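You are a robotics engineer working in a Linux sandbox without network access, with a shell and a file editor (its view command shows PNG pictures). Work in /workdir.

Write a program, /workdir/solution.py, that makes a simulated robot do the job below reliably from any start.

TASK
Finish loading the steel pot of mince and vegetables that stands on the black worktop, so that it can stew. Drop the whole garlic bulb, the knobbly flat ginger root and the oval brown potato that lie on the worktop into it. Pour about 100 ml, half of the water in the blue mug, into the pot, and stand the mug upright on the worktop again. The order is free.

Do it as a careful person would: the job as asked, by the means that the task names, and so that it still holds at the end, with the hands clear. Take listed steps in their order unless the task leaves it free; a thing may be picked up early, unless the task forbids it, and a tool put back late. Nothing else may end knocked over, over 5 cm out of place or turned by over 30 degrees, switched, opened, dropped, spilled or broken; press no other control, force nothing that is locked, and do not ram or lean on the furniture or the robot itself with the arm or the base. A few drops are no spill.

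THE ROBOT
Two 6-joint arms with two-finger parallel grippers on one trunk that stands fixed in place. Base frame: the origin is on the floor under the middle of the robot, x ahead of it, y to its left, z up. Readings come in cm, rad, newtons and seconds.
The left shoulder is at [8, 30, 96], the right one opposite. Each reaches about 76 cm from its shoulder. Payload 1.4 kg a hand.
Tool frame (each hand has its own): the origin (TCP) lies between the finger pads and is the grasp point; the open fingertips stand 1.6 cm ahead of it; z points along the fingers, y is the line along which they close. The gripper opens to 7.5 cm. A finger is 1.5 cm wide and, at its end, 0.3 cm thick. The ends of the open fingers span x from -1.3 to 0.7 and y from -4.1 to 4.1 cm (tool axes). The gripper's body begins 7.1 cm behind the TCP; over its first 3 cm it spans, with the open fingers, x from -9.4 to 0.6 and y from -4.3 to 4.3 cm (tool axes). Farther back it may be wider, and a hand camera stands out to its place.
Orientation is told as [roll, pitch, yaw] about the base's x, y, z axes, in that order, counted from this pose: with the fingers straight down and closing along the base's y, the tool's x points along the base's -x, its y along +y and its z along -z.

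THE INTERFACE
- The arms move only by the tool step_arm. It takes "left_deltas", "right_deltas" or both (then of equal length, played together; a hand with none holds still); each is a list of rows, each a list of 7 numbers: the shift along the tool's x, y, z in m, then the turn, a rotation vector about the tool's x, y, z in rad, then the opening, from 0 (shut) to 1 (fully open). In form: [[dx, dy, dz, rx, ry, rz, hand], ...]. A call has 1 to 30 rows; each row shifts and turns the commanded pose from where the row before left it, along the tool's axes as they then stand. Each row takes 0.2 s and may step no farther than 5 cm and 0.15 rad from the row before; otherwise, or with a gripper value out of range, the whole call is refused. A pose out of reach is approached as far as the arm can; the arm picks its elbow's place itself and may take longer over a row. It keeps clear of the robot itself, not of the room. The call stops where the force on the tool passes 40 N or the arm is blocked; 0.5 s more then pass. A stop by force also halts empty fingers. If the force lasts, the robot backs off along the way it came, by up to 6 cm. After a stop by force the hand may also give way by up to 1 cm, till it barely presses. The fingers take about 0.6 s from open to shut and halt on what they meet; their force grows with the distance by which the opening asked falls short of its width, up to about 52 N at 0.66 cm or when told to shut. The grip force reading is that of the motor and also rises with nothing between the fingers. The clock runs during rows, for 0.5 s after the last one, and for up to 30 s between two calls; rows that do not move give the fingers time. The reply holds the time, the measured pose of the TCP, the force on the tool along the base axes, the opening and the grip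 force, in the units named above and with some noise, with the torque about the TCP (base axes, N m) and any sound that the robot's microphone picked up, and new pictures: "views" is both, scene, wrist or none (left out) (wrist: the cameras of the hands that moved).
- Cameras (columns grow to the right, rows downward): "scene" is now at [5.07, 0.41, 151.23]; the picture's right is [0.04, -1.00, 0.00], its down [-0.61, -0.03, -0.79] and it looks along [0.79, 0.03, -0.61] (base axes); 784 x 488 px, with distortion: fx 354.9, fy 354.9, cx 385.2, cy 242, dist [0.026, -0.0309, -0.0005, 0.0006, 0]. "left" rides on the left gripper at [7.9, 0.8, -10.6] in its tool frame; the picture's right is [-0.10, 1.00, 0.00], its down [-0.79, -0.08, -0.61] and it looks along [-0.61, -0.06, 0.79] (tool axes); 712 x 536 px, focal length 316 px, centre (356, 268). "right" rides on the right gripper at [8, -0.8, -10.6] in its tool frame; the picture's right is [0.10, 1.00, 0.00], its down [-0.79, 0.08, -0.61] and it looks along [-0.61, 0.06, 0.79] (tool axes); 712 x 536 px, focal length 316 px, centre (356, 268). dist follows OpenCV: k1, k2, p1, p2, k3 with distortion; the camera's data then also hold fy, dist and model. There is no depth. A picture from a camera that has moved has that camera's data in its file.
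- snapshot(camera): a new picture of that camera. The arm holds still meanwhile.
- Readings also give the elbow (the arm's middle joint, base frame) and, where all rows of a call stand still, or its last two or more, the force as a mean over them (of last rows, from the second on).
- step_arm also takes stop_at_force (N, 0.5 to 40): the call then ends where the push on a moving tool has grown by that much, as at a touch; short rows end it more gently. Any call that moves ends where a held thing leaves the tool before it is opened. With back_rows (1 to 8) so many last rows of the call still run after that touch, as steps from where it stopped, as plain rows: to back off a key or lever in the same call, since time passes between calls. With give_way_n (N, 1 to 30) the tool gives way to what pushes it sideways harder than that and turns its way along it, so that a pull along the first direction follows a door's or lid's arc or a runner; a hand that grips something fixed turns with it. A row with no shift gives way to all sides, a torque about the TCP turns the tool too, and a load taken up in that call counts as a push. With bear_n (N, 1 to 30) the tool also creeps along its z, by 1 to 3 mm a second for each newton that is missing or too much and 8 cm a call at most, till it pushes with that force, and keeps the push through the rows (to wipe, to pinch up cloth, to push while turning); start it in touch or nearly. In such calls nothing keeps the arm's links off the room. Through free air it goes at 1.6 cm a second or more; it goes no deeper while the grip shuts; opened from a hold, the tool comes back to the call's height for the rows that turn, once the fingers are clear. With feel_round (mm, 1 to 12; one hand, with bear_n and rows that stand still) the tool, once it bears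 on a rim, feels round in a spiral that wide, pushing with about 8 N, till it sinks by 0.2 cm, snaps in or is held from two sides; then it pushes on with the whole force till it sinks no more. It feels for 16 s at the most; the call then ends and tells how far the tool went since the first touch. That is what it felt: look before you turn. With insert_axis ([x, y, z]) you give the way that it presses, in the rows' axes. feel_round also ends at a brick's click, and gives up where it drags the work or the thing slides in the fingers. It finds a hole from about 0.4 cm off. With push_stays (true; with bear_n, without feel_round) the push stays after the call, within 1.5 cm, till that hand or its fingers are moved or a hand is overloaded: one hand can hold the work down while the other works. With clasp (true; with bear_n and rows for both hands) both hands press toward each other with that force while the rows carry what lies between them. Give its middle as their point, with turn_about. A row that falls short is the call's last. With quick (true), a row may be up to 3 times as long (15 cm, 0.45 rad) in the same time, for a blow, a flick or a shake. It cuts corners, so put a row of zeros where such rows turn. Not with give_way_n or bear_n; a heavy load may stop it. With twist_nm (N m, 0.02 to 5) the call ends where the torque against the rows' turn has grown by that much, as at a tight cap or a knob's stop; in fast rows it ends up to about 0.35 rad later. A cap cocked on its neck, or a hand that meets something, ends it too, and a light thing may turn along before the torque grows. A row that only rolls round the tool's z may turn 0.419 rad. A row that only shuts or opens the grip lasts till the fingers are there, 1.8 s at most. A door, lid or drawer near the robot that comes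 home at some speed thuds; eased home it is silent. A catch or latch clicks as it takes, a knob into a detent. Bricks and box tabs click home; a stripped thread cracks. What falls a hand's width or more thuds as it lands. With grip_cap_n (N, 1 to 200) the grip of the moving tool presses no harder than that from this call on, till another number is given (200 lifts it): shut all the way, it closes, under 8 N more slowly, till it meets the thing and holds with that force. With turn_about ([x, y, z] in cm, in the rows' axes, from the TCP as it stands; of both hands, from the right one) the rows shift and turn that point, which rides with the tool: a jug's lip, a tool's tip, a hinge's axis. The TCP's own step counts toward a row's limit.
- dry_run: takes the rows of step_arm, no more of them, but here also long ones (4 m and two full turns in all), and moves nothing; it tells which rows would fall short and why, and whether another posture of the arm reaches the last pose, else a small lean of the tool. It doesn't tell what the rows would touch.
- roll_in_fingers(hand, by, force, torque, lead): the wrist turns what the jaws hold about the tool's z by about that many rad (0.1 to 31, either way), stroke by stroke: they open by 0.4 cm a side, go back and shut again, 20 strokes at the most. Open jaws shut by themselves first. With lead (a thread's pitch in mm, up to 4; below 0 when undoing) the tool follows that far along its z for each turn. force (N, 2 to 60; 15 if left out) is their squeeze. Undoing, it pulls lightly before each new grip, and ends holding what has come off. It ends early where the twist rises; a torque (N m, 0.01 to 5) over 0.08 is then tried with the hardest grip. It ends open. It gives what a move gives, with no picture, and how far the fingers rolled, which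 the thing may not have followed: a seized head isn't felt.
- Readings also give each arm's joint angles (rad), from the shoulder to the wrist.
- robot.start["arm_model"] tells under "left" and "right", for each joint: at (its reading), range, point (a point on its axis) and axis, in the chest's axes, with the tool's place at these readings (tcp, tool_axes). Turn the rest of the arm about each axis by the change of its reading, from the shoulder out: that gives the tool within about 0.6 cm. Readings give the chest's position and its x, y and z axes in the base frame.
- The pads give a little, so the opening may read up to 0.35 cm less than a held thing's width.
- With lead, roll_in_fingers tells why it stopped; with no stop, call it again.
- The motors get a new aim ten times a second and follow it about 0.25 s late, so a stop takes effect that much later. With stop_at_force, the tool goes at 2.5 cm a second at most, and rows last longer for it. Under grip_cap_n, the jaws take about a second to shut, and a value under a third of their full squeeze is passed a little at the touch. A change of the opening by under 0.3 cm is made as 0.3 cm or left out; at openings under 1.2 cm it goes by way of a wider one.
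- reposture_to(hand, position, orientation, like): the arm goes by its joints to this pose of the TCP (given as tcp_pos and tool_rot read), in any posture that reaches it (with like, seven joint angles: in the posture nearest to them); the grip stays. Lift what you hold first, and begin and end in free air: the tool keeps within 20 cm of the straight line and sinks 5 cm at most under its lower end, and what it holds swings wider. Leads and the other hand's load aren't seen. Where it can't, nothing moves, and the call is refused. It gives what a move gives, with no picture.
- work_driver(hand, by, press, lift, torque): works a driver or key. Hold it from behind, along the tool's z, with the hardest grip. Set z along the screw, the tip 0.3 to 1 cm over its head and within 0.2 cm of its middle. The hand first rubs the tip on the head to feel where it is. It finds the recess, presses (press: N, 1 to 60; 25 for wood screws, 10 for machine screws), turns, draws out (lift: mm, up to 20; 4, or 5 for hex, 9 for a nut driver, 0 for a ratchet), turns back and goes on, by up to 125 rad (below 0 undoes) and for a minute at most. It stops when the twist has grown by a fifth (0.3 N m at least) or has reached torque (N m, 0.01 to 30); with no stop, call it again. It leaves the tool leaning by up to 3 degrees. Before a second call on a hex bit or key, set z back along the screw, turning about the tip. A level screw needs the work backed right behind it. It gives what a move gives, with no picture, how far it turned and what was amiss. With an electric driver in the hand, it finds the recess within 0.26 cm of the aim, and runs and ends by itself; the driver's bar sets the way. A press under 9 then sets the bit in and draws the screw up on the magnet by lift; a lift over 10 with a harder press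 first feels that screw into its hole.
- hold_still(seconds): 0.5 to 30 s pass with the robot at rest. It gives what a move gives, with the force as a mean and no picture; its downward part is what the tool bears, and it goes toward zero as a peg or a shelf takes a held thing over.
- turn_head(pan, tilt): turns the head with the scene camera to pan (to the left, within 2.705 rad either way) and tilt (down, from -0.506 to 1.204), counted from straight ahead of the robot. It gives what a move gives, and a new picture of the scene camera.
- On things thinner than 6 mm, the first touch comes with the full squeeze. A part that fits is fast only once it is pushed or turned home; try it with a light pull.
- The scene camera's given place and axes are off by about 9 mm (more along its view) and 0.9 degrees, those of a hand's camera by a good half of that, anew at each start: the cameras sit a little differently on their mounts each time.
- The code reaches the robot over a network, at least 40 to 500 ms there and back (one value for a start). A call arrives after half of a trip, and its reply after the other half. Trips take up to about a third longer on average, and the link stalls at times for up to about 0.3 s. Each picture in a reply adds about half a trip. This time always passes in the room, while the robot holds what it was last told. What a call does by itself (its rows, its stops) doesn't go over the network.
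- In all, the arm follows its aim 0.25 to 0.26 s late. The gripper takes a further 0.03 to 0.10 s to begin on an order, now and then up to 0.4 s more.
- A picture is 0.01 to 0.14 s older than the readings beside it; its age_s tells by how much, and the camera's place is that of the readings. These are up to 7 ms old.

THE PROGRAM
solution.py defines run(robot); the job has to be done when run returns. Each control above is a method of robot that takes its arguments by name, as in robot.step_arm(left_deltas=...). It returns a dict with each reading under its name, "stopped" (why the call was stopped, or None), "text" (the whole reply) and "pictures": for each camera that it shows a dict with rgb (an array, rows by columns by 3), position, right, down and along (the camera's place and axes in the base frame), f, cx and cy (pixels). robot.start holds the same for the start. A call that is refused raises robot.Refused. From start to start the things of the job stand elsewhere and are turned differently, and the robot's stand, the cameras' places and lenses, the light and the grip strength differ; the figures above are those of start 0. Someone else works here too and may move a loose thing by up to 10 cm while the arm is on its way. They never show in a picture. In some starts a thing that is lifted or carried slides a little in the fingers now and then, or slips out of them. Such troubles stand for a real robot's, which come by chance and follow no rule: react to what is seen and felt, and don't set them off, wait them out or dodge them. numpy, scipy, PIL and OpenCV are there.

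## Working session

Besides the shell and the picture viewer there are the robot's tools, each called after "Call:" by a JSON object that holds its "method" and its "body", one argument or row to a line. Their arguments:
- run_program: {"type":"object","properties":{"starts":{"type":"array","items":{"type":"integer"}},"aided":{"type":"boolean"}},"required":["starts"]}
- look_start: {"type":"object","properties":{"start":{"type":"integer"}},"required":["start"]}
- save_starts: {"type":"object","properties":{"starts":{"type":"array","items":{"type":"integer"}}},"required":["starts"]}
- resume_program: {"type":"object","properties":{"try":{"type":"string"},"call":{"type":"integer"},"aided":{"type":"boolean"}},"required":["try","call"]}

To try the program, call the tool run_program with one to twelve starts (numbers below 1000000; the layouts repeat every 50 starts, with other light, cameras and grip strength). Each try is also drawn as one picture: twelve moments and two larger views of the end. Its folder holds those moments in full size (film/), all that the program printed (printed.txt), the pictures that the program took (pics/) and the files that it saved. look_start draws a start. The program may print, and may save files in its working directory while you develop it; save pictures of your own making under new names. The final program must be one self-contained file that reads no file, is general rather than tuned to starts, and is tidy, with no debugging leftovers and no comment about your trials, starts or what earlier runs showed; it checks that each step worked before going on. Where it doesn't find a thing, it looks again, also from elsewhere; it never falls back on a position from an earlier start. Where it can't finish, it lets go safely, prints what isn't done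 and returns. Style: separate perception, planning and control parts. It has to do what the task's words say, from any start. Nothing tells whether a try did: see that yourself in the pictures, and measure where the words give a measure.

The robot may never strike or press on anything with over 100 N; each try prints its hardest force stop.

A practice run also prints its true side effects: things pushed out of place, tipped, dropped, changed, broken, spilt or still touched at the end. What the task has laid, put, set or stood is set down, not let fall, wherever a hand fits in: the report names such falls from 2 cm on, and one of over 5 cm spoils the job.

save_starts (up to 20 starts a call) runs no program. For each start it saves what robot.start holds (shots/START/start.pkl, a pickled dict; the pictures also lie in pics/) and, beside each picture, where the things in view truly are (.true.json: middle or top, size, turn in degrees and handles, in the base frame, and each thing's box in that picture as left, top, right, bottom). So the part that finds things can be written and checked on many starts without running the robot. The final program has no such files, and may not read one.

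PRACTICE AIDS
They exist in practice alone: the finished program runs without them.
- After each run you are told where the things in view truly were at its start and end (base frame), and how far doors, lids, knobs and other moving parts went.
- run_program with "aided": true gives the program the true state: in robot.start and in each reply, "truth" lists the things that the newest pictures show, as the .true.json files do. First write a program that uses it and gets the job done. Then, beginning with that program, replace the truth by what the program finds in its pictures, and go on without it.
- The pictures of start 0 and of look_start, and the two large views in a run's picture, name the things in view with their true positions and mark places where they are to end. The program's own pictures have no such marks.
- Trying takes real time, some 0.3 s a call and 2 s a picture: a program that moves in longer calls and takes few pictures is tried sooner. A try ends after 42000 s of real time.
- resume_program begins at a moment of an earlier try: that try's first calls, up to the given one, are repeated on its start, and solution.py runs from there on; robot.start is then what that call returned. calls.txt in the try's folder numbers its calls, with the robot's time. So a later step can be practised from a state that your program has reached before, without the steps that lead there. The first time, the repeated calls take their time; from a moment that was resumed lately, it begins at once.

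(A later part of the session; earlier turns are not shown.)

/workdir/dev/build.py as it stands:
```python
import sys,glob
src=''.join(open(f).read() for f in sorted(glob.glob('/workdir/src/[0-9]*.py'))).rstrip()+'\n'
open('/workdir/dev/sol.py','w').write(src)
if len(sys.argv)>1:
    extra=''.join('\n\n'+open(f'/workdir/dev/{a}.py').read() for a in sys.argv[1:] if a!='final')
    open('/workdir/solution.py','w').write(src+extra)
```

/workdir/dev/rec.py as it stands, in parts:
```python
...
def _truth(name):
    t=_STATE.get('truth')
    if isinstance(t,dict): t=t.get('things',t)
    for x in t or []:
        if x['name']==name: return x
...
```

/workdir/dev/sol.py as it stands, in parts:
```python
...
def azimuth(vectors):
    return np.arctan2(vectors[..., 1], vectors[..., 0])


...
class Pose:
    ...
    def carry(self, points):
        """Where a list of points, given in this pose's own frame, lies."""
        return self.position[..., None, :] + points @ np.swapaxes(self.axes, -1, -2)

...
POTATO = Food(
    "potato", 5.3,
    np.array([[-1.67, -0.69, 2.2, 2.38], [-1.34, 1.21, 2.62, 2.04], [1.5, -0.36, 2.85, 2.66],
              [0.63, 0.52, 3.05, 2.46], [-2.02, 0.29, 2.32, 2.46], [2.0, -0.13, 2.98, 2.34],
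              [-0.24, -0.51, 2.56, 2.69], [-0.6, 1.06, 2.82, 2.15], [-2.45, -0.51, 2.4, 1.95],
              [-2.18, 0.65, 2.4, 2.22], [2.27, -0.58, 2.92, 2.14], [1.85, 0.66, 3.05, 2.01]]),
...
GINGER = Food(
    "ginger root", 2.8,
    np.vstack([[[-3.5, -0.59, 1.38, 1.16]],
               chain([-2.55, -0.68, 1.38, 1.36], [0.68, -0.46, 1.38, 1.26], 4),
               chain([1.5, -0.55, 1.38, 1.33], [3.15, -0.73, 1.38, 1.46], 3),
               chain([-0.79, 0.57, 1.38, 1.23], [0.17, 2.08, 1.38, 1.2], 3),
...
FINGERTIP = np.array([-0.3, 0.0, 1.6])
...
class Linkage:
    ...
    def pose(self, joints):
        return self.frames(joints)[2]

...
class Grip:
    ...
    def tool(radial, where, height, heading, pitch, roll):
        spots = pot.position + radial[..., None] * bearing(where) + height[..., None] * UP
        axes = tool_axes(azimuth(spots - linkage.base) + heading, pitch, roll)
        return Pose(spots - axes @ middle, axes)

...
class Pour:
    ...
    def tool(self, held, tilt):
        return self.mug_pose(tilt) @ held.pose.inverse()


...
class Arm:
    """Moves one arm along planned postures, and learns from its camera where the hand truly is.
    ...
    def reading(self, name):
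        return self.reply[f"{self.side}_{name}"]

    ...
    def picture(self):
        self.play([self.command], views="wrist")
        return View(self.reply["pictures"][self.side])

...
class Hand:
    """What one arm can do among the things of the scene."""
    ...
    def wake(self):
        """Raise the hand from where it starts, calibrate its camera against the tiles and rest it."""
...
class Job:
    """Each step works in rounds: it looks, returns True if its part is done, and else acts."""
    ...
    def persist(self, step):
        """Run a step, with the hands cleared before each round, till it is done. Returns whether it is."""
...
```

View /workdir/view/s.png

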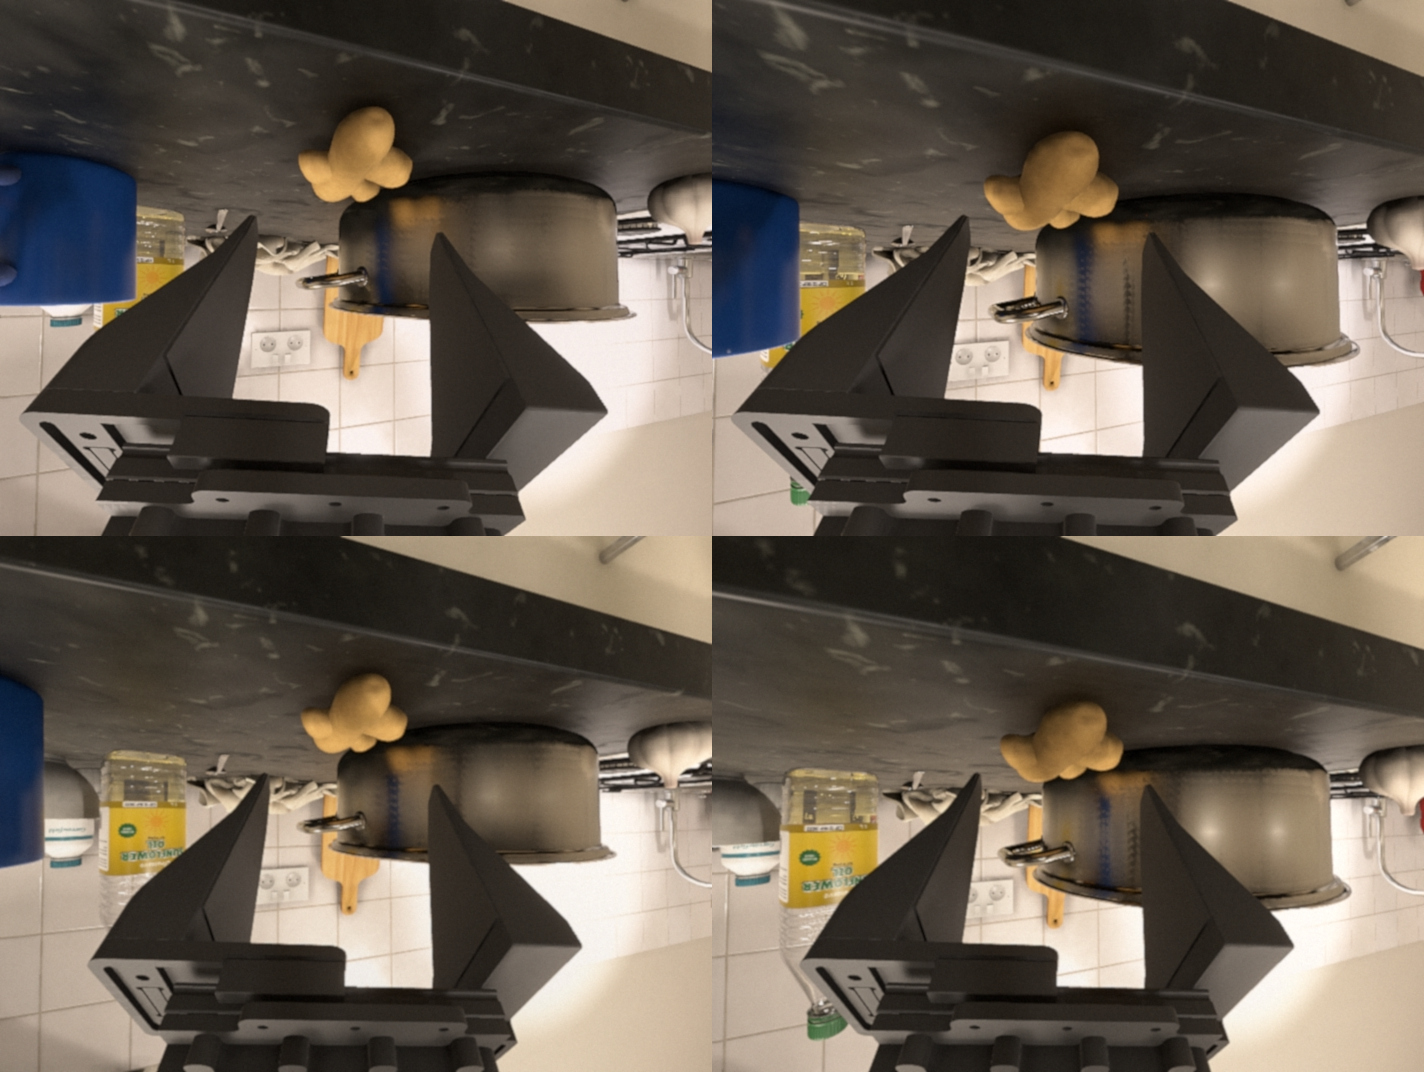

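```bash
cd /workdir; for d in runs/*; do echo "$d $(stat -c %y $d/solution.py | cut -c1-19) $(tail -1 $d/calls.txt | cut -c1-14) pics $(ls $d/pics | grep -c png) dir $(stat -c %y $d | cut -c1-19)"; done; ls -l --time-style=full-iso /tmp/bash_jobs.*/ | awk '{print $6,substr($7,1,5)}' | sort | uniq -c | awk '{printf "%s ",$3}'
```

```text
runs/002_start0 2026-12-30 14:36:05 13 24.8 s dry_ pics 18 dir 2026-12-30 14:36:34
runs/003_start13 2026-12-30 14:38:22 17 34.0 s step pics 21 dir 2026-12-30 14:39:33
runs/004_start12 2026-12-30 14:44:45 32 62.3 s step pics 27 dir 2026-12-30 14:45:55
runs/004_start2 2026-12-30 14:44:45 32 60.8 s step pics 27 dir 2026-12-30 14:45:54
runs/004_start4 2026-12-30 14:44:46 31 59.5 s step pics 26 dir 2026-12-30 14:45:58
runs/005_start13 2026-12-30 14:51:22 41 93.6 s step pics 45 dir 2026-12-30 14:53:21
runs/006_start13 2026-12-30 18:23:54 4 7.6 s snapsh pics 4 dir 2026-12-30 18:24:05
runs/007_start13 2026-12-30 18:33:04 167 412.2 s st pics 48 dir 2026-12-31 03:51:27
runs/008_start0 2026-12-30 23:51:17 195 504.3 s st pics 74 dir 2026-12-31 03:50:26
runs/008_start4 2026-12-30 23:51:00 145 355.6 s st pics 76 dir 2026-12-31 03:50:33
runs/008_start6 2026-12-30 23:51:20 189 448.9 s st pics 59 dir 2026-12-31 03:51:22
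runs/009_start13 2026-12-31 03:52:33 89 127.3 s ste pics 4 dir 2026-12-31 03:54:48
runs/010_start4 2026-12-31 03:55:42 132 321.3 s st pics 1 dir 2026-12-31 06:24:48
runs/011_start14 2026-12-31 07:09:04 132 304.8 s st pics 38 dir 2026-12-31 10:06:08
runs/011_start18 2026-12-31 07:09:04 135 378.5 s st pics 43 dir 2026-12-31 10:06:16
runs/011_start50 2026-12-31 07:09:03 179 482.2 s st pics 51 dir 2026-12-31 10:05:35
runs/011_start54 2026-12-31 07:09:02 190 503.6 s st pics 55 dir 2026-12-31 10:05:29
runs/012_start14 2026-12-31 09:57:38 55 121.1 s ste pics 7 dir 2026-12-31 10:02:33
runs/013_start100 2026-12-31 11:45:28 144 344.9 s st pics 41 dir 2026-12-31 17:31:38
runs/013_start101 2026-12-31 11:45:29 102 278.6 s st pics 33 dir 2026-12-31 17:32:16
runs/013_start102 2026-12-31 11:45:54 122 311.2 s st pics 42 dir 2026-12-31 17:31:13
runs/013_start103 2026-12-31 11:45:28 159 470.6 s st pics 55 dir 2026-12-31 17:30:46
runs/013_start104 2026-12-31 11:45:27 102 261.7 s st pics 33 dir 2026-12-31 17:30:19
runs/013_start105 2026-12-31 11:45:54 111 278.6 s st pics 38 dir 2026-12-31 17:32:05
runs/014_start102 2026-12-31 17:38:27 136 327.8 s st pics 43 dir 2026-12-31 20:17:33
runs/014_start105 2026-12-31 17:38:27 124 321.6 s st pics 36 dir 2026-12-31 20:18:14
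runs/014_start106 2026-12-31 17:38:28 137 379.5 s tu pics 60 dir 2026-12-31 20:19:11
runs/014_start54 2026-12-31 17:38:12 152 445.4 s st pics 48 dir 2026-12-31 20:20:19
runs/015_start106 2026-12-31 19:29:42 114 320.1 s st pics 9 dir 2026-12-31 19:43:47
runs/016_start106 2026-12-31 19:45:01 106 311.9 s st pics 4 dir 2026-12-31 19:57:25
runs/017_start101 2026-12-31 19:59:50 125 277.9 s st pics 32 dir 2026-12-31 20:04:02
runs/017_start107 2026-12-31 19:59:50 116 269.7 s st pics 30 dir 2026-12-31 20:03:52
runs/018_start107 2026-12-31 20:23:41 98 284.3 s ste pics 33 dir 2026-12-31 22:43:25
runs/018_start108 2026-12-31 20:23:42 112 288.4 s st pics 35 dir 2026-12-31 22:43:47
runs/018_start109 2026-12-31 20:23:57 112 318.0 s st pics 38 dir 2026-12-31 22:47:16
runs/018_start110 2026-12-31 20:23:41 116 281.4 s st pics 36 dir 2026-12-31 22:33:54
runs/018_start111 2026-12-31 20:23:42 110 304.7 s st pics 38 dir 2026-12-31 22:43:38
runs/018_start112 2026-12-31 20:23:56 147 337.5 s tu pics 39 dir 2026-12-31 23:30:29
runs/019_start105 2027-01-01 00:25:19 49 113.6 s tur pics 21 dir 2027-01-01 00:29:33
runs/019_start110 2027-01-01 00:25:17 45 104.7 s tur pics 21 dir 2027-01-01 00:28:52
runs/019_start50 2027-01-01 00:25:18 68 174.3 s tur pics 28 dir 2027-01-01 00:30:54
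runs/019_start54 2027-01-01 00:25:03 48 120.6 s tur pics 21 dir 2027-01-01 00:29:13
runs/020_start113 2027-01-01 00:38:02 103 289.4 s st pics 34 dir 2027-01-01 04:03:37
runs/020_start114 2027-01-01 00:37:39 139 334.6 s st pics 42 dir 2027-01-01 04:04:27
runs/020_start115 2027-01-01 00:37:59 134 331.2 s st pics 39 dir 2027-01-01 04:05:21
runs/020_start116 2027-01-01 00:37:36 111 277.5 s st pics 36 dir 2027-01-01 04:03:40
runs/020_start117 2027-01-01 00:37:38 124 337.3 s st pics 40 dir 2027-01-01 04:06:03
runs/020_start118 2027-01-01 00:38:03 180 448.5 s st pics 51 dir 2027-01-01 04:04:42
runs/020_start119 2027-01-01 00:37:38 103 295.9 s st pics 34 dir 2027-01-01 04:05:30
runs/021_start20 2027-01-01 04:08:42 110 284.1 s st pics 33 dir 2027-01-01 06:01:38
runs/021_start21 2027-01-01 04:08:44 120 365.1 s st pics 48 dir 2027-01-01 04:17:14
runs/021_start22 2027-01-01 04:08:44 181 466.6 s tu pics 107 dir 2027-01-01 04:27:56
runs/021_start23 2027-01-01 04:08:44 116 339.2 s st pics 39 dir 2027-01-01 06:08:52
 07:14 
```

```bash
cd /workdir; cat > dev/gin.py <<'E'
_take=Hand.take; _shut=Arm.shut; _full=_run
def _snap(a,tag):
    v=a.picture(); t=_truth('ginger root')
    P('GINGER',tag,'w',a.width,'F',a.reading('force'),'tip',a.tool.carry(FINGERTIP[None])[0],'head',_d(azimuth(a.tool.z)),'truth',t and (t['centre'],t['yaw'],t['tilt']))
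    cv2.imwrite('g%03d%s.png'%(len(_CALLS),tag),v.rgb[:,:,::-1])
def _shut2(a,s):
    h=[h for h in _STATE['job'].hands if h.arm is a][0]; g=h.held.shape.name=='ginger root' and 'truth' in a.reply
    if g: P('GINGER home',h.home.position,_d(azimuth(h.home.pose.axes[:,0])),'in tool',h.held.position); _snap(a,'a')
    _shut(a,s)
    if g: _snap(a,'b')
Arm.shut=_shut2
def _run(robot):
    if 'truth' not in robot.start: return _full(robot)
    job=Job(robot)
    for h in job.hands: h.wake()
    job.persist(partial(job.load_food,POTATO))
    globals()['ROUNDS']=3
    job.persist(partial(job.load_food,GINGER))
    job.persist(lambda:True)
E
python3 dev/build.py rec gin
```

```text
(no output)
```

Call:
{"method": "run_program", "body": {
  "starts": [71,72,122,50,64,68,101,70],
  "aided": true
}}

```text
start 71: the program ran to its end; ended at 150 s after 57 calls; force stops 0; side effects: none; picture: runs/022_start71/film.png
truly, at the start (base frame, cm): garlic bulb middle [63.0, 20.1, 94.6], turned -90.0 degrees; steel pot middle [76.0, 8.1, 97.3], turned -90.0 degrees; ginger root middle [65.0, -6.9, 93.4], turned 0.0 degrees; potato middle [61.4, -18.4, 94.6], turned -72.0 degrees; mug middle [74.1, -25.9, 96.7], turned -152.0 degrees; black worktop top [94.0, -51.0, 92.0], turned -90.0 degrees; front right burner knob middle [67.3, 38.0, 82.8], turned to 0.0 degrees (shut 0.0, open 170.0); wooden spoon middle [74.1, -39.9, 92.6], turned 0.0 degrees; garlic paste jar middle [74.0, -55.0, 97.1], turned -90.0 degrees; left pan cupboard door middle [62.9, -39.1, 51.6], turned to 0.0 degrees (shut 0.0, open 108.0); jar lid middle [74.0, -55.0, 102.0], turned -90.0 degrees
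truly, at the end (base frame, cm): garlic bulb middle [63.0, 20.1, 94.6], turned -90.0 degrees; steel pot middle [76.0, 8.1, 97.3], turned -90.0 degrees; ginger root middle [66.0, 5.8, 96.2], turned 99.0 degrees; potato middle [73.0, 5.7, 97.4], turned 31.0 degrees; mug middle [74.1, -25.9, 96.7], turned -152.0 degrees; black worktop top [94.0, -51.0, 92.0], turned -90.0 degrees
truly, parts that move: front right burner knob turns from 0 (shut) to 170 (open) degrees: 0 at the start, 0 to 0 on the way, 0 at the end; left pan cupboard door turns from 0 (shut) to 108 (open) degrees: 0 at the start, 0 to 0 on the way, 0 at the end; top drawer slides from 0 (shut) to 475 (open) mm: 0 at the start, 0 to 0 on the way, 0 at the end; second drawer slides from 0 (shut) to 475 (open) mm: 0 at the start, 0 to 0 on the way, 0 at the end; back right burner knob turns from 0 (shut) to 170 (open) degrees: 0 at the start, 0 to 0 on the way, 0 at the end
[ WARN:0@155.569] global loadsave.cpp:1063 imwrite_ Unsupported depth image for selected encoder is fallbacked to CV_8U.

start 72: the program ran to its end; ended at 145 s after 56 calls; force stops 0; side effects: none; picture: runs/022_start72/film.png
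truly, at the start (base frame, cm): garlic bulb middle [53.0, 20.0, 94.6], turned -90.0 degrees; steel pot middle [66.0, 8.0, 97.3], turned -90.0 degrees; ginger root middle [55.0, -7.0, 93.4], turned 0.0 degrees; potato middle [51.9, -16.3, 94.6], turned 6.0 degrees; mug middle [57.1, -29.6, 96.7], turned -125.0 degrees; black worktop top [84.0, -51.0, 92.0], turned -90.0 degrees; front right burner knob middle [57.3, 38.0, 82.8], turned to 0.0 degrees (shut 0.0, open 170.0); back right burner knob middle [57.3, 45.5, 82.8], turned to 0.0 degrees (shut 0.0, open 170.0); wooden spoon middle [64.1, -40.0, 92.6], turned 0.0 degrees; garlic paste jar middle [64.0, -55.0, 97.1], turned -90.0 degrees; jar lid middle [64.0, -55.0, 102.0], turned -90.0 degrees; medium burner cap middle [74.2, 48.1, 91.9], turned -90.0 degrees; left pan cupboard door middle [52.9, -39.1, 51.6], turned to 0.0 degrees (shut 0.0, open 108.0); sunflower oil bottle middle [80.5, -25.0, 105.6], turned -120.0 degrees; top drawer middle [72.7, 3.0, 78.9], slid to 0.0 (shut 0.0, open 47.5); onion bowl middle [83.5, -37.5, 95.7], turned -90.0 degrees
truly, at the end (base frame, cm): garlic bulb middle [53.0, 20.0, 94.6], turned -90.0 degrees; steel pot middle [66.0, 8.0, 97.3], turned -90.0 degrees; ginger root middle [57.9, -5.7, 93.4], turned -9.0 degrees; potato middle [63.1, 7.7, 97.2], turned 35.0 degrees; mug middle [57.1, -29.6, 96.7], turned -125.0 degrees; black worktop top [84.0, -51.0, 92.0], turned -90.0 degrees; jar lid middle [64.0, -55.0, 102.0], turned -90.0 degrees; garlic paste jar middle [64.0, -55.0, 97.1], turned -90.0 degrees; back right burner knob middle [57.3, 45.5, 82.8], turned to 0.0 degrees (shut 0.0, open 170.0); front right burner knob middle [57.3, 38.0, 82.8], turned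 to 0.0 degrees (shut 0.0, open 170.0); wooden spoon middle [64.1, -40.0, 92.6], turned 0.0 degrees
truly, parts that move: front right burner knob turns from 0 (shut) to 170 (open) degrees: 0 at the start, 0 to 0 on the way, 0 at the end; back right burner knob turns from 0 (shut) to 170 (open) degrees: 0 at the start, 0 to 0 on the way, 0 at the end; left pan cupboard door turns from 0 (shut) to 108 (open) degrees: 0 at the start, 0 to 0 on the way, 0 at the end; top drawer slides from 0 (shut) to 475 (open) mm: 0 at the start, 0 to 0 on the way, 0 at the end; second drawer slides from 0 (shut) to 475 (open) mm: 0 at the start, 0 to 0 on the way, 0 at the end
Looking again: the potato is 1.8 cm from where it was.
[ WARN:0@177.160] global loadsave.cpp:1063 imwrite_ Unsupported depth image for selected encoder is fallbacked to CV_8U.
Looking again: the fingers have not shut on the ginger root as they should.

start 122: the program ran to its end; ended at 148 s after 56 calls; force stops 0; side effects: none; picture: runs/022_start122/film.png
truly, at the start (base frame, cm): garlic bulb middle [53.0, 20.0, 94.6], turned -90.0 degrees; steel pot middle [66.0, 8.0, 97.3], turned -90.0 degrees; ginger root middle [55.0, -7.0, 93.4], turned 0.0 degrees; potato middle [51.9, -16.3, 94.6], turned 6.0 degrees; mug middle [57.1, -29.6, 96.7], turned -125.0 degrees; black worktop top [84.0, -51.0, 92.0], turned -90.0 degrees; front right burner knob middle [57.3, 38.0, 82.8], turned to 0.0 degrees (shut 0.0, open 170.0); back right burner knob middle [57.3, 45.5, 82.8], turned to 0.0 degrees (shut 0.0, open 170.0); wooden spoon middle [64.1, -40.0, 92.6], turned 0.0 degrees; garlic paste jar middle [64.0, -55.0, 97.1], turned -90.0 degrees; jar lid middle [64.0, -55.0,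 102.0], turned -90.0 degrees; medium burner cap middle [74.2, 48.1, 91.9], turned -90.0 degrees; left pan cupboard door middle [52.9, -39.1, 51.6], turned to 0.0 degrees (shut 0.0, open 108.0); sunflower oil bottle middle [80.5, -25.0, 105.6], turned -120.0 degrees; top drawer middle [72.7, 3.0, 78.9], slid to 0.0 (shut 0.0, open 47.5); onion bowl middle [83.5, -37.5, 95.7], turned -90.0 degrees
truly, at the end (base frame, cm): garlic bulb middle [53.0, 20.0, 94.6], turned -90.0 degrees; steel pot middle [66.2, 8.3, 97.3], turned -90.0 degrees; ginger root middle [56.9, -4.2, 93.4], turned -26.0 degrees; potato middle [63.5, 8.2, 97.1], turned 38.0 degrees; mug middle [57.1, -29.6, 96.7], turned -125.0 degrees; black worktop top [84.0, -51.0, 92.0], turned -90.0 degrees; jar lid middle [64.0, -55.0, 102.0], turned -90.0 degrees; garlic paste jar middle [64.0, -55.0, 97.1], turned -90.0 degrees; back right burner knob middle [57.3, 45.5, 82.8], turned to 0.0 degrees (shut 0.0, open 170.0); front right burner knob middle [57.3, 38.0, 82.8], turned to 0.0 degrees (shut 0.0, open 170.0); wooden spoon middle [64.1, -40.0, 92.6], turned 0.0 degrees
truly, parts that move: front right burner knob turns from 0 (shut) to 170 (open) degrees: 0 at the start, 0 to 0 on the way, 0 at the end; back right burner knob turns from 0 (shut) to 170 (open) degrees: 0 at the start, 0 to 0 on the way, 0 at the end; left pan cupboard door turns from 0 (shut) to 108 (open) degrees: 0 at the start, 0 to 0 on the way, 0 at the end; top drawer slides from 0 (shut) to 475 (open) mm: 0 at the start, 0 to 0 on the way, 0 at the end; second drawer slides from 0 (shut) to 475 (open) mm: 0 at the start, 0 to 0 on the way, 0 at the end
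Looking again: the potato is 1.9 cm from where it was.
[ WARN:0@171.756] global loadsave.cpp:1063 imwrite_ Unsupported depth image for selected encoder is fallbacked to CV_8U.
Looking again: the fingers have not shut on the ginger root as they should.

start 50: the program ran to its end; ended at 133 s after 51 calls; force stops 0; side effects: none; picture: runs/022_start50/film.png
truly, at the start (base frame, cm): garlic bulb middle [50.9, 22.0, 94.6], turned -90.0 degrees; steel pot middle [63.9, 10.0, 97.3], turned -90.0 degrees; ginger root middle [52.9, -5.0, 93.4], turned 0.0 degrees; potato middle [51.4, -15.0, 94.6], turned 0.0 degrees; mug middle [64.9, -16.5, 96.7], turned -96.0 degrees; black worktop top [84.0, -51.0, 92.0], turned -90.0 degrees; wooden spoon middle [62.0, -38.0, 92.6], turned 0.0 degrees; front right burner knob middle [57.3, 38.0, 82.8], turned to 0.0 degrees (shut 0.0, open 170.0); garlic paste jar middle [64.0, -55.0, 97.1], turned -90.0 degrees; jar lid middle [64.0, -55.0, 102.0], turned -90.0 degrees; left pan cupboard door middle [52.9, -39.1, 51.6], turned to 0.0 degrees (shut 0.0, open 108.0); sunflower oil bottle middle [78.4, -23.0, 105.6], turned -120.0 degrees; onion bowl middle [81.4, -35.5, 95.7], turned -90.0 degrees
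truly, at the end (base frame, cm): garlic bulb middle [50.9, 22.0, 94.6], turned -90.0 degrees; steel pot middle [63.9, 10.0, 97.3], turned -90.0 degrees; ginger root middle [58.1, 11.8, 96.5], turned 14.0 degrees; potato middle [63.1, 8.4, 97.3], turned 38.0 degrees; mug middle [64.9, -16.5, 96.7], turned -96.0 degrees; black worktop top [84.0, -51.0, 92.0], turned -90.0 degrees; jar lid middle [64.0, -55.0, 102.0], turned -90.0 degrees; wooden spoon middle [62.0, -38.0, 92.6], turned 0.0 degrees; garlic paste jar middle [64.0, -55.0, 97.1], turned -90.0 degrees; back right burner knob middle [57.3, 45.5, 82.8], turned to 0.0 degrees (shut 0.0, open 170.0); front right burner knob middle [57.3, 38.0, 82.8], turned to 0.0 degrees (shut 0.0, open 170.0)
truly, parts that move: front right burner knob turns from 0 (shut) to 170 (open) degrees: 0 at the start, 0 to 0 on the way, 0 at the end; left pan cupboard door turns from 0 (shut) to 108 (open) degrees: 0 at the start, 0 to 0 on the way, 0 at the end; back right burner knob turns from 0 (shut) to 170 (open) degrees: 0 at the start, 0 to 0 on the way, 0 at the end; top drawer slides from 0 (shut) to 475 (open) mm: 0 at the start, 0 to 0 on the way, 0 at the end; second drawer slides from 0 (shut) to 475 (open) mm: 0 at the start, 0 to 0 on the way, 0 at the end
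Looking again: the potato is 2.3 cm from where it was.
[ WARN:0@176.257] global loadsave.cpp:1063 imwrite_ Unsupported depth image for selected encoder is fallbacked to CV_8U.

start 64: the program ran to its end; ended at 141 s after 64 calls; force stops 0; side effects: none; picture: runs/022_start64/film.png
truly, at the start (base frame, cm): garlic bulb middle [53.0, 19.1, 94.6], turned -90.0 degrees; steel pot middle [66.0, 7.1, 97.3], turned -90.0 degrees; ginger root middle [55.0, -7.9, 93.4], turned 0.0 degrees; potato middle [51.5, -17.5, 94.6], turned 97.0 degrees; mug middle [64.5, -26.3, 96.7], turned -131.0 degrees; black worktop top [84.0, -51.0, 92.0], turned -90.0 degrees; front right burner knob middle [57.3, 38.0, 82.8], turned to 0.0 degrees (shut 0.0, open 170.0); back right burner knob middle [57.3, 45.5, 82.8], turned to 0.0 degrees (shut 0.0, open 170.0); wooden spoon middle [64.1, -40.9, 92.6], turned 0.0 degrees; garlic paste jar middle [64.0, -55.0, 97.1], turned -90.0 degrees; jar lid middle [64.0, -55.0, 102.0], turned -90.0 degrees; medium burner cap middle [74.2, 48.1, 91.9], turned -90.0 degrees; left pan cupboard door middle [52.9, -39.1, 51.6], turned to 0.0 degrees (shut 0.0, open 108.0); sunflower oil bottle middle [80.5, -25.9, 105.6], turned -120.0 degrees; top drawer middle [72.7, 3.0, 78.9], slid to 0.0 (shut 0.0, open 47.5)
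truly, at the end (base frame, cm): garlic bulb middle [53.0, 19.1, 94.6], turned -90.0 degrees; steel pot middle [66.0, 7.1, 97.3], turned -90.0 degrees; ginger root middle [63.7, 1.8, 97.7], turned 27.0 degrees; potato middle [62.7, 6.6, 97.0], turned 42.0 degrees; mug middle [64.5, -26.3, 96.7], turned -131.0 degrees; black worktop top [84.0, -51.0, 92.0], turned -90.0 degrees; jar lid middle [64.0, -55.0, 102.0], turned -90.0 degrees; back right burner knob middle [57.3, 45.5, 82.8], turned to 0.0 degrees (shut 0.0, open 170.0); front right burner knob middle [57.3, 38.0, 82.8], turned to 0.0 degrees (shut 0.0, open 170.0); garlic paste jar middle [64.0, -55.0, 97.1], turned -90.0 degrees; wooden spoon middle [64.1, -40.9, 92.6], turned 0.0 degrees
truly, parts that move: front right burner knob turns from 0 (shut) to 170 (open) degrees: 0 at the start, 0 to 0 on the way, 0 at the end; back right burner knob turns from 0 (shut) to 170 (open) degrees: 0 at the start, 0 to 0 on the way, 0 at the end; left pan cupboard door turns from 0 (shut) to 108 (open) degrees: 0 at the start, 0 to 0 on the way, 0 at the end; top drawer slides from 0 (shut) to 475 (open) mm: 0 at the start, 0 to 0 on the way, 0 at the end; second drawer slides from 0 (shut) to 475 (open) mm: 0 at the start, 0 to 0 on the way, 0 at the end
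Looking again: the right arm was stopped (row 1 (row 1: the arm is stretched; short by 0.0 cm and 0.052 rad)).
[ WARN:0@153.086] global loadsave.cpp:1063 imwrite_ Unsupported depth image for selected encoder is fallbacked to CV_8U.
Looking again: the right arm was stopped (stopped in row 9 (right hand): the held thing left the tool; the commanded pose is now the measured one).

start 68: the program ran to its end; ended at 140 s after 58 calls; force stops 0; side effects: none; picture: runs/022_start68/film.png
truly, at the start (base frame, cm): garlic bulb middle [53.0, 28.1, 94.6], turned -90.0 degrees; steel pot middle [66.0, 16.1, 97.3], turned -90.0 degrees; ginger root middle [55.0, 1.1, 93.4], turned 0.0 degrees; potato middle [51.4, -13.3, 94.6], turned -103.0 degrees; mug middle [67.0, -18.6, 96.7], turned -11.0 degrees; black worktop top [84.0, -41.0, 92.0], turned -90.0 degrees; front right burner knob middle [57.3, 48.0, 82.8], turned to 0.0 degrees (shut 0.0, open 170.0); wooden spoon middle [64.1, -31.9, 92.6], turned 0.0 degrees; garlic paste jar middle [64.0, -45.0, 97.1], turned -90.0 degrees; back right burner knob middle [57.3, 55.5, 82.8], turned to 0.0 degrees (shut 0.0, open 170.0); jar lid middle [64.0, -45.0, 102.0], turned -90.0 degrees; top drawer middle [72.7, 13.0, 78.9], slid to 0.0 (shut 0.0, open 47.5); left pan cupboard door middle [52.9, -29.1, 51.6], turned to 0.0 degrees (shut 0.0, open 108.0); second drawer middle [72.7, 13.0, 64.3], slid to 0.0 (shut 0.0, open 47.5); medium burner cap middle [74.2, 58.1, 91.9], turned -90.0 degrees; onion bowl middle [83.5, -29.4, 95.7], turned -90.0 degrees
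truly, at the end (base frame, cm): garlic bulb middle [53.0, 28.1, 94.6], turned -90.0 degrees; steel pot middle [66.1, 16.2, 97.3], turned -90.0 degrees; ginger root middle [56.6, 3.7, 93.4], turned -38.0 degrees; potato middle [61.7, 12.5, 96.9], turned -141.0 degrees; mug middle [67.0, -18.6, 96.7], turned -11.0 degrees; black worktop top [84.0, -41.0, 92.0], turned -90.0 degrees; jar lid middle [64.0, -45.0, 102.0], turned -90.0 degrees; garlic paste jar middle [64.0, -45.0, 97.1], turned -90.0 degrees; front right burner knob middle [57.3, 48.0, 82.8], turned to 0.0 degrees (shut 0.0, open 170.0); back right burner knob middle [57.3, 55.5, 82.8], turned to 0.0 degrees (shut 0.0, open 170.0); wooden spoon middle [64.1, -31.9, 92.6], turned 0.0 degrees
truly, parts that move: front right burner knob turns from 0 (shut) to 170 (open) degrees: 0 at the start, 0 to 0 on the way, 0 at the end; back right burner knob turns from 0 (shut) to 170 (open) degrees: 0 at the start, 0 to 0 on the way, 0 at the end; top drawer slides from 0 (shut) to 475 (open) mm: 0 at the start, 0 to 0 on the way, 0 at the end; left pan cupboard door turns from 0 (shut) to 108 (open) degrees: 0 at the start, 0 to 0 on the way, 0 at the end; second drawer slides from 0 (shut) to 475 (open) mm: 0 at the start, 0 to 0 on the way, 0 at the end
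Looking again: the ginger root is 3.3 cm from where it was.
[ WARN:0@204.981] global loadsave.cpp:1063 imwrite_ Unsupported depth image for selected encoder is fallbacked to CV_8U.
Looking again: the fingers have not shut on the ginger root as they should.

start 101: the program ran to its end; ended at 132 s after 50 calls; force stops 0; side effects: none; picture: runs/022_start101/film.png
truly, at the start (base frame, cm): garlic bulb middle [43.0, 13.9, 94.6], turned -90.0 degrees; steel pot middle [56.0, 1.9, 97.3], turned -90.0 degrees; ginger root middle [45.0, -13.1, 93.4], turned 0.0 degrees; potato middle [49.9, -22.3, 94.6], turned 169.0 degrees; mug middle [47.2, -36.2, 96.7], turned -151.0 degrees; black worktop top [74.0, -56.0, 92.0], turned -90.0 degrees; front right burner knob middle [47.3, 33.0, 82.8], turned to 0.0 degrees (shut 0.0, open 170.0); wooden spoon middle [54.1, -46.1, 92.6], turned 0.0 degrees; medium burner cap middle [64.2, 43.1, 91.9], turned -90.0 degrees; oven temperature knob middle [47.3, 61.8, 82.8], turned to 0.0 degrees (shut 0.0, open 270.0); garlic paste jar middle [54.0, -60.0, 97.1], turned -90.0 degrees; jar lid middle [54.0, -60.0, 102.0], turned -90.0 degrees; left pan cupboard door middle [42.9, -44.1, 51.6], turned to 0.0 degrees (shut 0.0, open 108.0); sunflower oil bottle middle [70.5, -31.1, 105.6], turned -120.0 degrees; top drawer middle [62.7, -2.0, 78.9], slid to 0.0 (shut 0.0, open 47.5); teaspoon middle [72.5, -23.1, 92.7], turned -10.0 degrees
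truly, at the end (base frame, cm): garlic bulb middle [43.0, 13.9, 94.6], turned -90.0 degrees; steel pot middle [56.0, 1.9, 97.3], turned -90.0 degrees; ginger root middle [53.6, 6.7, 96.8], turned -2.0 degrees; potato middle [52.0, -0.8, 97.1], turned -159.0 degrees; mug middle [47.2, -36.2, 96.7], turned -151.0 degrees; black worktop top [74.0, -56.0, 92.0], turned -90.0 degrees; jar lid middle [54.0, -60.0, 102.0], turned -90.0 degrees; wooden spoon middle [54.1, -46.1, 92.6], turned 0.0 degrees; back right burner knob middle [47.3, 40.5, 82.8], turned to 0.0 degrees (shut 0.0, open 170.0); garlic paste jar middle [54.0, -60.0, 97.1], turned -90.0 degrees; front right burner knob middle [47.3, 33.0, 82.8], turned to 0.0 degrees (shut 0.0, open 170.0); oven temperature knob middle [47.3, 61.8, 82.8], turned to 0.0 degrees (shut 0.0, open 270.0); medium burner cap middle [64.2, 43.1, 91.9], turned -90.0 degrees
truly, parts that move: front right burner knob turns from 0 (shut) to 170 (open) degrees: 0 at the start, 0 to 0 on the way, 0 at the end; oven temperature knob turns from 0 (shut) to 270 (open) degrees: 0 at the start, 0 to 0 on the way, 0 at the end; left pan cupboard door turns from 0 (shut) to 108 (open) degrees: 0 at the start, 0 to 0 on the way, 0 at the end; top drawer slides from 0 (shut) to 475 (open) mm: 0 at the start, 0 to 0 on the way, 0 at the end; back right burner knob turns from 0 (shut) to 170 (open) degrees: 0 at the start, 0 to 0 on the way, 0 at the end; second drawer slides from 0 (shut) to 475 (open) mm: 0 at the start, 0 to 0 on the way, 0 at the end
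Looking again: the ginger root is not where it was.
[ WARN:0@200.904] global loadsave.cpp:1063 imwrite_ Unsupported depth image for selected encoder is fallbacked to CV_8U.

start 70: the program ran to its end; ended at 106 s after 42 calls; force stops 0; side effects: none; picture: runs/022_start70/film.png
truly, at the start (base frame, cm): garlic bulb middle [38.0, 14.2, 94.6], turned -90.0 degrees; steel pot middle [51.0, 2.2, 97.3], turned -90.0 degrees; ginger root middle [40.0, -12.8, 93.4], turned 0.0 degrees; potato middle [38.5, -22.8, 94.6], turned 0.0 degrees; mug middle [53.5, -24.9, 96.7], turned -94.0 degrees; black worktop top [69.0, -56.0, 92.0], turned -90.0 degrees; front right burner knob middle [42.3, 33.0, 82.8], turned to 0.0 degrees (shut 0.0, open 170.0); back right burner knob middle [42.3, 40.5, 82.8], turned to 0.0 degrees (shut 0.0, open 170.0); jar lid middle [49.0, -60.0, 102.0], turned -90.0 degrees; wooden spoon middle [49.1, -45.8, 92.6], turned 0.0 degrees; garlic paste jar middle [49.0, -60.0, 97.1], turned -90.0 degrees; medium burner cap middle [59.2, 43.1, 91.9], turned -90.0 degrees; oven temperature knob middle [42.3, 61.8, 82.8], turned to 0.0 degrees (shut 0.0, open 270.0); pan support middle [71.5, 42.8, 91.8], turned -90.0 degrees; sunflower oil bottle middle [65.5, -30.8, 105.6], turned -120.0 degrees
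truly, at the end (base frame, cm): garlic bulb middle [38.0, 14.2, 94.6], turned -90.0 degrees; steel pot middle [51.0, 2.2, 97.3], turned -90.0 degrees; ginger root middle [54.3, 8.5, 97.6], turned 74.0 degrees; potato middle [48.2, 0.5, 97.4], turned 42.0 degrees; mug middle [53.5, -24.9, 96.7], turned -94.0 degrees; black worktop top [69.0, -56.0, 92.0], turned -90.0 degrees; jar lid middle [49.0, -60.0, 102.0], turned -90.0 degrees; wooden spoon middle [49.1, -45.8, 92.6], turned 0.0 degrees; back right burner knob middle [42.3, 40.5, 82.8], turned to 0.0 degrees (shut 0.0, open 170.0); garlic paste jar middle [49.0, -60.0, 97.1], turned -90.0 degrees; front right burner knob middle [42.3, 33.0, 82.8], turned to 0.0 degrees (shut 0.0, open 170.0); medium burner cap middle [59.2, 43.1, 91.9], turned -90.0 degrees; oven temperature knob middle [42.3, 61.8, 82.8], turned to 0.0 degrees (shut 0.0, open 270.0); sunflower oil bottle middle [65.5, -30.8, 105.6], turned -120.0 degrees; lid middle [65.5, -30.8, 118.7], turned -120.0 degrees; onion bowl middle [68.5, -43.3, 95.7], turned -90.0 degrees
truly, parts that move: front right burner knob turns from 0 (shut) to 170 (open) degrees: 0 at the start, 0 to 0 on the way, 0 at the end; back right burner knob turns from 0 (shut) to 170 (open) degrees: 0 at the start, 0 to 0 on the way, 0 at the end; oven temperature knob turns from 0 (shut) to 270 (open) degrees: 0 at the start, 0 to 0 on the way, 0 at the end; top drawer slides from 0 (shut) to 475 (open) mm: 0 at the start, 0 to 0 on the way, 0 at the end; back left burner knob turns from 0 (shut) to 170 (open) degrees: 0 at the start, 0 to 0 on the way, 0 at the end; second drawer slides from 0 (shut) to 475 (open) mm: 0 at the start, 0 to 0 on the way, 0 at the end
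[ WARN:0@150.921] global loadsave.cpp:1063 imwrite_ Unsupported depth image for selected encoder is fallbacked to CV_8U.
```

```bash
cd /workdir; for d in runs/022*; do echo == $d; grep 'GINGER\|reached ginger\|MISHAP\|patch' $d/dbg.txt | cut -c1-230; done; python3 - <<'E'
import cv2,numpy as np,glob
rows=[]
for d in sorted(glob.glob('/workdir/runs/022*')):
    fs=sorted(glob.glob(d+'/g0*.png'))[:2]
    ims=[cv2.resize(cv2.imread(f)[110:330,200:520],None,fx=1.15,fy=1.15) for f in fs]
    cv2.putText(ims[0],d[-3:],(5,20),0,.7,(0,0,255),2); rows.append(np.hstack(ims))
cv2.imwrite('/workdir/view/s.png',np.vstack([np.hstack(rows[i:i+2]) for i in range(0,8,2)]))
E
```

```text
== runs/022_start101
[27|71s] patch potato 43.375
[30|83s] MISHAP the ginger root is not where it was
[32|89s] patch ginger root 0.0
[39|105s] reached ginger root right q [ 12.7  13.1 103.2  29.   -4.4  -6.5] cost 0.91 width 6.6 pitch 35.0
[39|105s] GINGER home [ 47.14 -20.75  92.  ] -3.3 in tool [0.94 0.16 1.48]
[40|106s] GINGER a w 7.5 F [-3.6, -0.4, -1.5] tip [ 48.24 -20.81  92.62] head 5.1 truth ([47.1, -20.5, 93.4], -3.0, 0)
[42|110s] GINGER b w 6.49 F [-1.7, -0.9, -0.1] tip [ 48.26 -20.69  92.63] head 5.1 truth ([47.1, -20.7, 93.4], -4.0, 0)
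[50|132s] patch ginger root 34.75
== runs/022_start122
[13|37s] MISHAP the potato is 1.9 cm from where it was
[15|43s] patch potato 0.0
[32|84s] patch potato 51.0
[39|103s] reached ginger root right q [ 26.4  24.9  95.4   9.5  -4.  -10.3] cost 3.62 width 6.6 pitch 50.2
[39|103s] GINGER home [55.56 -6.46 92.  ] 1.1 in tool [ 1.45 -0.04  1.67]
[40|104s] GINGER a w 7.46 F [-4.7, -1.7, -1.8] tip [56.62 -6.24 93.38] head 21.1 truth ([55.0, -7.0, 93.4], 0.0, 0)
[42|107s] GINGER b w 0.0 F [-0.9, 0.4, 1.4] tip [57.51 -5.86 94.71] head 21.3 truth ([56.9, -4.9, 93.4], -15.0, 0)
[42|107s] MISHAP the fingers have not shut on the ginger root as they should
[49|121s] patch ginger root 0.0
[50|124s] patch ginger root 0.0
[51|127s] patch ginger root 0.0
[52|130s] patch ginger root 0.0
[53|132s] patch ginger root 0.0
[55|141s] patch ginger root 10.5
== runs/022_start50
[13|37s] MISHAP the potato is 2.3 cm from where it was
[15|43s] patch potato 0.0
[32|86s] patch potato 53.9375
[39|105s] reached ginger root right q [ 32.   23.   98.   10.6 -15.6 -19.5] cost 3.3 width 6.6 pitch 50.2
[39|105s] GINGER home [53.3  -5.94 92.  ] -0.3 in tool [1.25 0.03 1.63]
[40|106s] GINGER a w 7.5 F [-3.5, -2.8, -0.5] tip [54.33 -5.96 93.23] head 11.6 truth ([52.9, -5.0, 93.4], 0.0, 0)
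[42|110s] GINGER b w 6.45 F [-3.1, -1.7, 0.3] tip [54.46 -5.89 93.22] head 11.8 truth ([53.0, -5.0, 93.4], 0.0, 0)
[51|133s] patch ginger root 20.0
== runs/022_start64
[26|60s] MISHAP the right arm was stopped (row 1 (row 1: the arm is stretched; short by 0.0 cm and 0.052 rad))
[28|68s] patch potato 47.625
[35|85s] reached ginger root right q [23.3 28.  90.2 12.  -2.5 -8.6] cost 3.84 width 6.6 pitch 50.2
[35|85s] GINGER home [54.81 -7.83 92.  ] 0.2 in tool [1.28 0.05 1.63]
[36|86s] GINGER a w 7.47 F [-4.6, -1.2, -0.7] tip [55.83 -7.71 93.23] head 20.0 truth ([55.0, -7.9, 93.4], 0.0, 0)
[38|88s] GINGER b w 6.39 F [-2.8, -1.1, 0.6] tip [55.94 -7.67 93.3 ] head 19.9 truth ([55.0, -7.9, 93.4], 0.0, 0)
[40|94s] MISHAP the right arm was stopped (stopped in row 9 (right hand): the held thing left the tool; the commanded pose is now the measured one)
[47|105s] patch ginger root 0.0
[52|117s] reached ginger root right q [14.9 45.4 53.6 48.6 14.1 20.9] cost 0.93 width 6.6 pitch 35.0
[52|117s] GINGER home [ 57.21 -12.86  92.  ] 31.4 in tool [ 1.04 -0.02  1.62]
[53|118s] GINGER a w 7.5 F [-6.5, -3.0, -1.4] tip [ 58.03 -12.14  92.82] head 40.0 truth ([57.6, -12.9, 93.4], 31.0, 0)
[55|121s] GINGER b w 6.45 F [1.6, -0.2, 1.9] tip [ 58.22 -12.1   92.82] head 39.7 truth ([57.7, -12.8, 93.4], 30.0, 0)
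[64|141s] patch ginger root 19.0
== runs/022_start68
[26|64s] patch potato 31.8125
[29|76s] MISHAP the ginger root is 3.3 cm from where it was
[31|82s] patch ginger root 0.0
[41|101s] reached ginger root left q [-42.1  48.8  52.2  49.6  42.7  43.7] cost 3.78 width 6.6 pitch 50.2
[41|101s] GINGER home [55.48  1.4  92.  ] 0.3 in tool [1.41 0.1  1.58]
[42|101s] GINGER a w 7.5 F [-1.2, 0.5, 0.7] tip [56.6   1.5  93.26] head 19.9 truth ([55.0, 1.1, 93.4], 0.0, 0)
[44|105s] GINGER b w 0.0 F [-1.7, 1.0, 1.3] tip [56.87  1.25 94.23] head 18.6 truth ([57.2, 3.1, 93.4], -19.0, 0)
[44|105s] MISHAP the fingers have not shut on the ginger root as they should
[51|118s] patch ginger root 0.0
[52|120s] patch ginger root 0.0
[53|123s] patch ginger root 0.0
[54|125s] patch ginger root 0.0
[55|127s] patch ginger root 0.0
[57|135s] patch ginger root 11.875
== runs/022_start70
[24|60s] patch potato 44.625
[31|78s] reached ginger root right q [ 31.4  -7.2 132.3   6.5 -14.6 -19.2] cost 3.25 width 6.6 pitch 50.2
[31|78s] GINGER home [ 40.47 -13.44  92.  ] -0.3 in tool [ 1.35 -0.07  1.49]
[32|79s] GINGER a w 7.49 F [-2.2, 0.4, 0.4] tip [ 41.62 -13.31  93.21] head 12.1 truth ([40.0, -12.8, 93.4], 0.0, 0)
[34|82s] GINGER b w 6.48 F [-0.9, 0.4, 0.0] tip [ 41.64 -13.32  93.21] head 12.1 truth ([40.0, -12.8, 93.4], 0.0, 0)
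[42|106s] patch ginger root 31.4375
== runs/022_start71
[29|74s] patch potato 45.9375
[36|92s] reached ginger root right q [ 23.5  48.7  55.6  26.4  -8.4 -13.4] cost 3.3 width 6.6 pitch 50.2
[36|92s] GINGER home [64.79 -6.79 92.01] 0.1 in tool [1.39 0.05 1.67]
[37|93s] GINGER a w 7.48 F [-7.5, -2.8, -1.6] tip [65.84 -6.81 93.33] head 12.4 truth ([65.0, -6.9, 93.4], 0.0, 0)
[39|96s] GINGER b w 6.44 F [-5.5, -1.9, -0.7] tip [65.85 -6.78 93.33] head 12.6 truth ([65.0, -7.1, 93.4], 0.0, 0)
[48|119s] patch ginger root 0.0
[49|122s] patch ginger root 0.0
[50|125s] patch ginger root 0.0
[51|127s] patch ginger root 0.0
[52|130s] patch ginger root 0.0
[55|141s] patch ginger root 16.0625
== runs/022_start72
[13|36s] MISHAP the potato is 1.8 cm from where it was
[15|42s] patch potato 0.0
[33|83s] patch potato 53.25
[39|101s] reached ginger root right q [ 26.5  24.7  96.    8.9  -4.9 -10.6] cost 3.63 width 6.6 pitch 50.2
[39|101s] GINGER home [55.43 -6.34 92.  ] 0.8 in tool [ 1.46 -0.04  1.64]
[40|102s] GINGER a w 7.47 F [-4.1, -2.8, -0.2] tip [56.53 -6.14 93.42] head 20.0 truth ([55.0, -7.0, 93.4], 0.0, 0)
[42|105s] GINGER b w 0.0 F [-0.3, 0.7, 2.8] tip [57.38 -5.61 94.98] head 20.9 truth ([57.9, -5.7, 93.4], -9.0, 0)
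[42|105s] MISHAP the fingers have not shut on the ginger root as they should
[49|118s] patch ginger root 0.0
[50|121s] patch ginger root 0.0
[51|124s] patch ginger root 0.0
[52|126s] patch ginger root 0.0
[53|129s] patch ginger root 0.0
[55|138s] patch ginger root 9.1875
```

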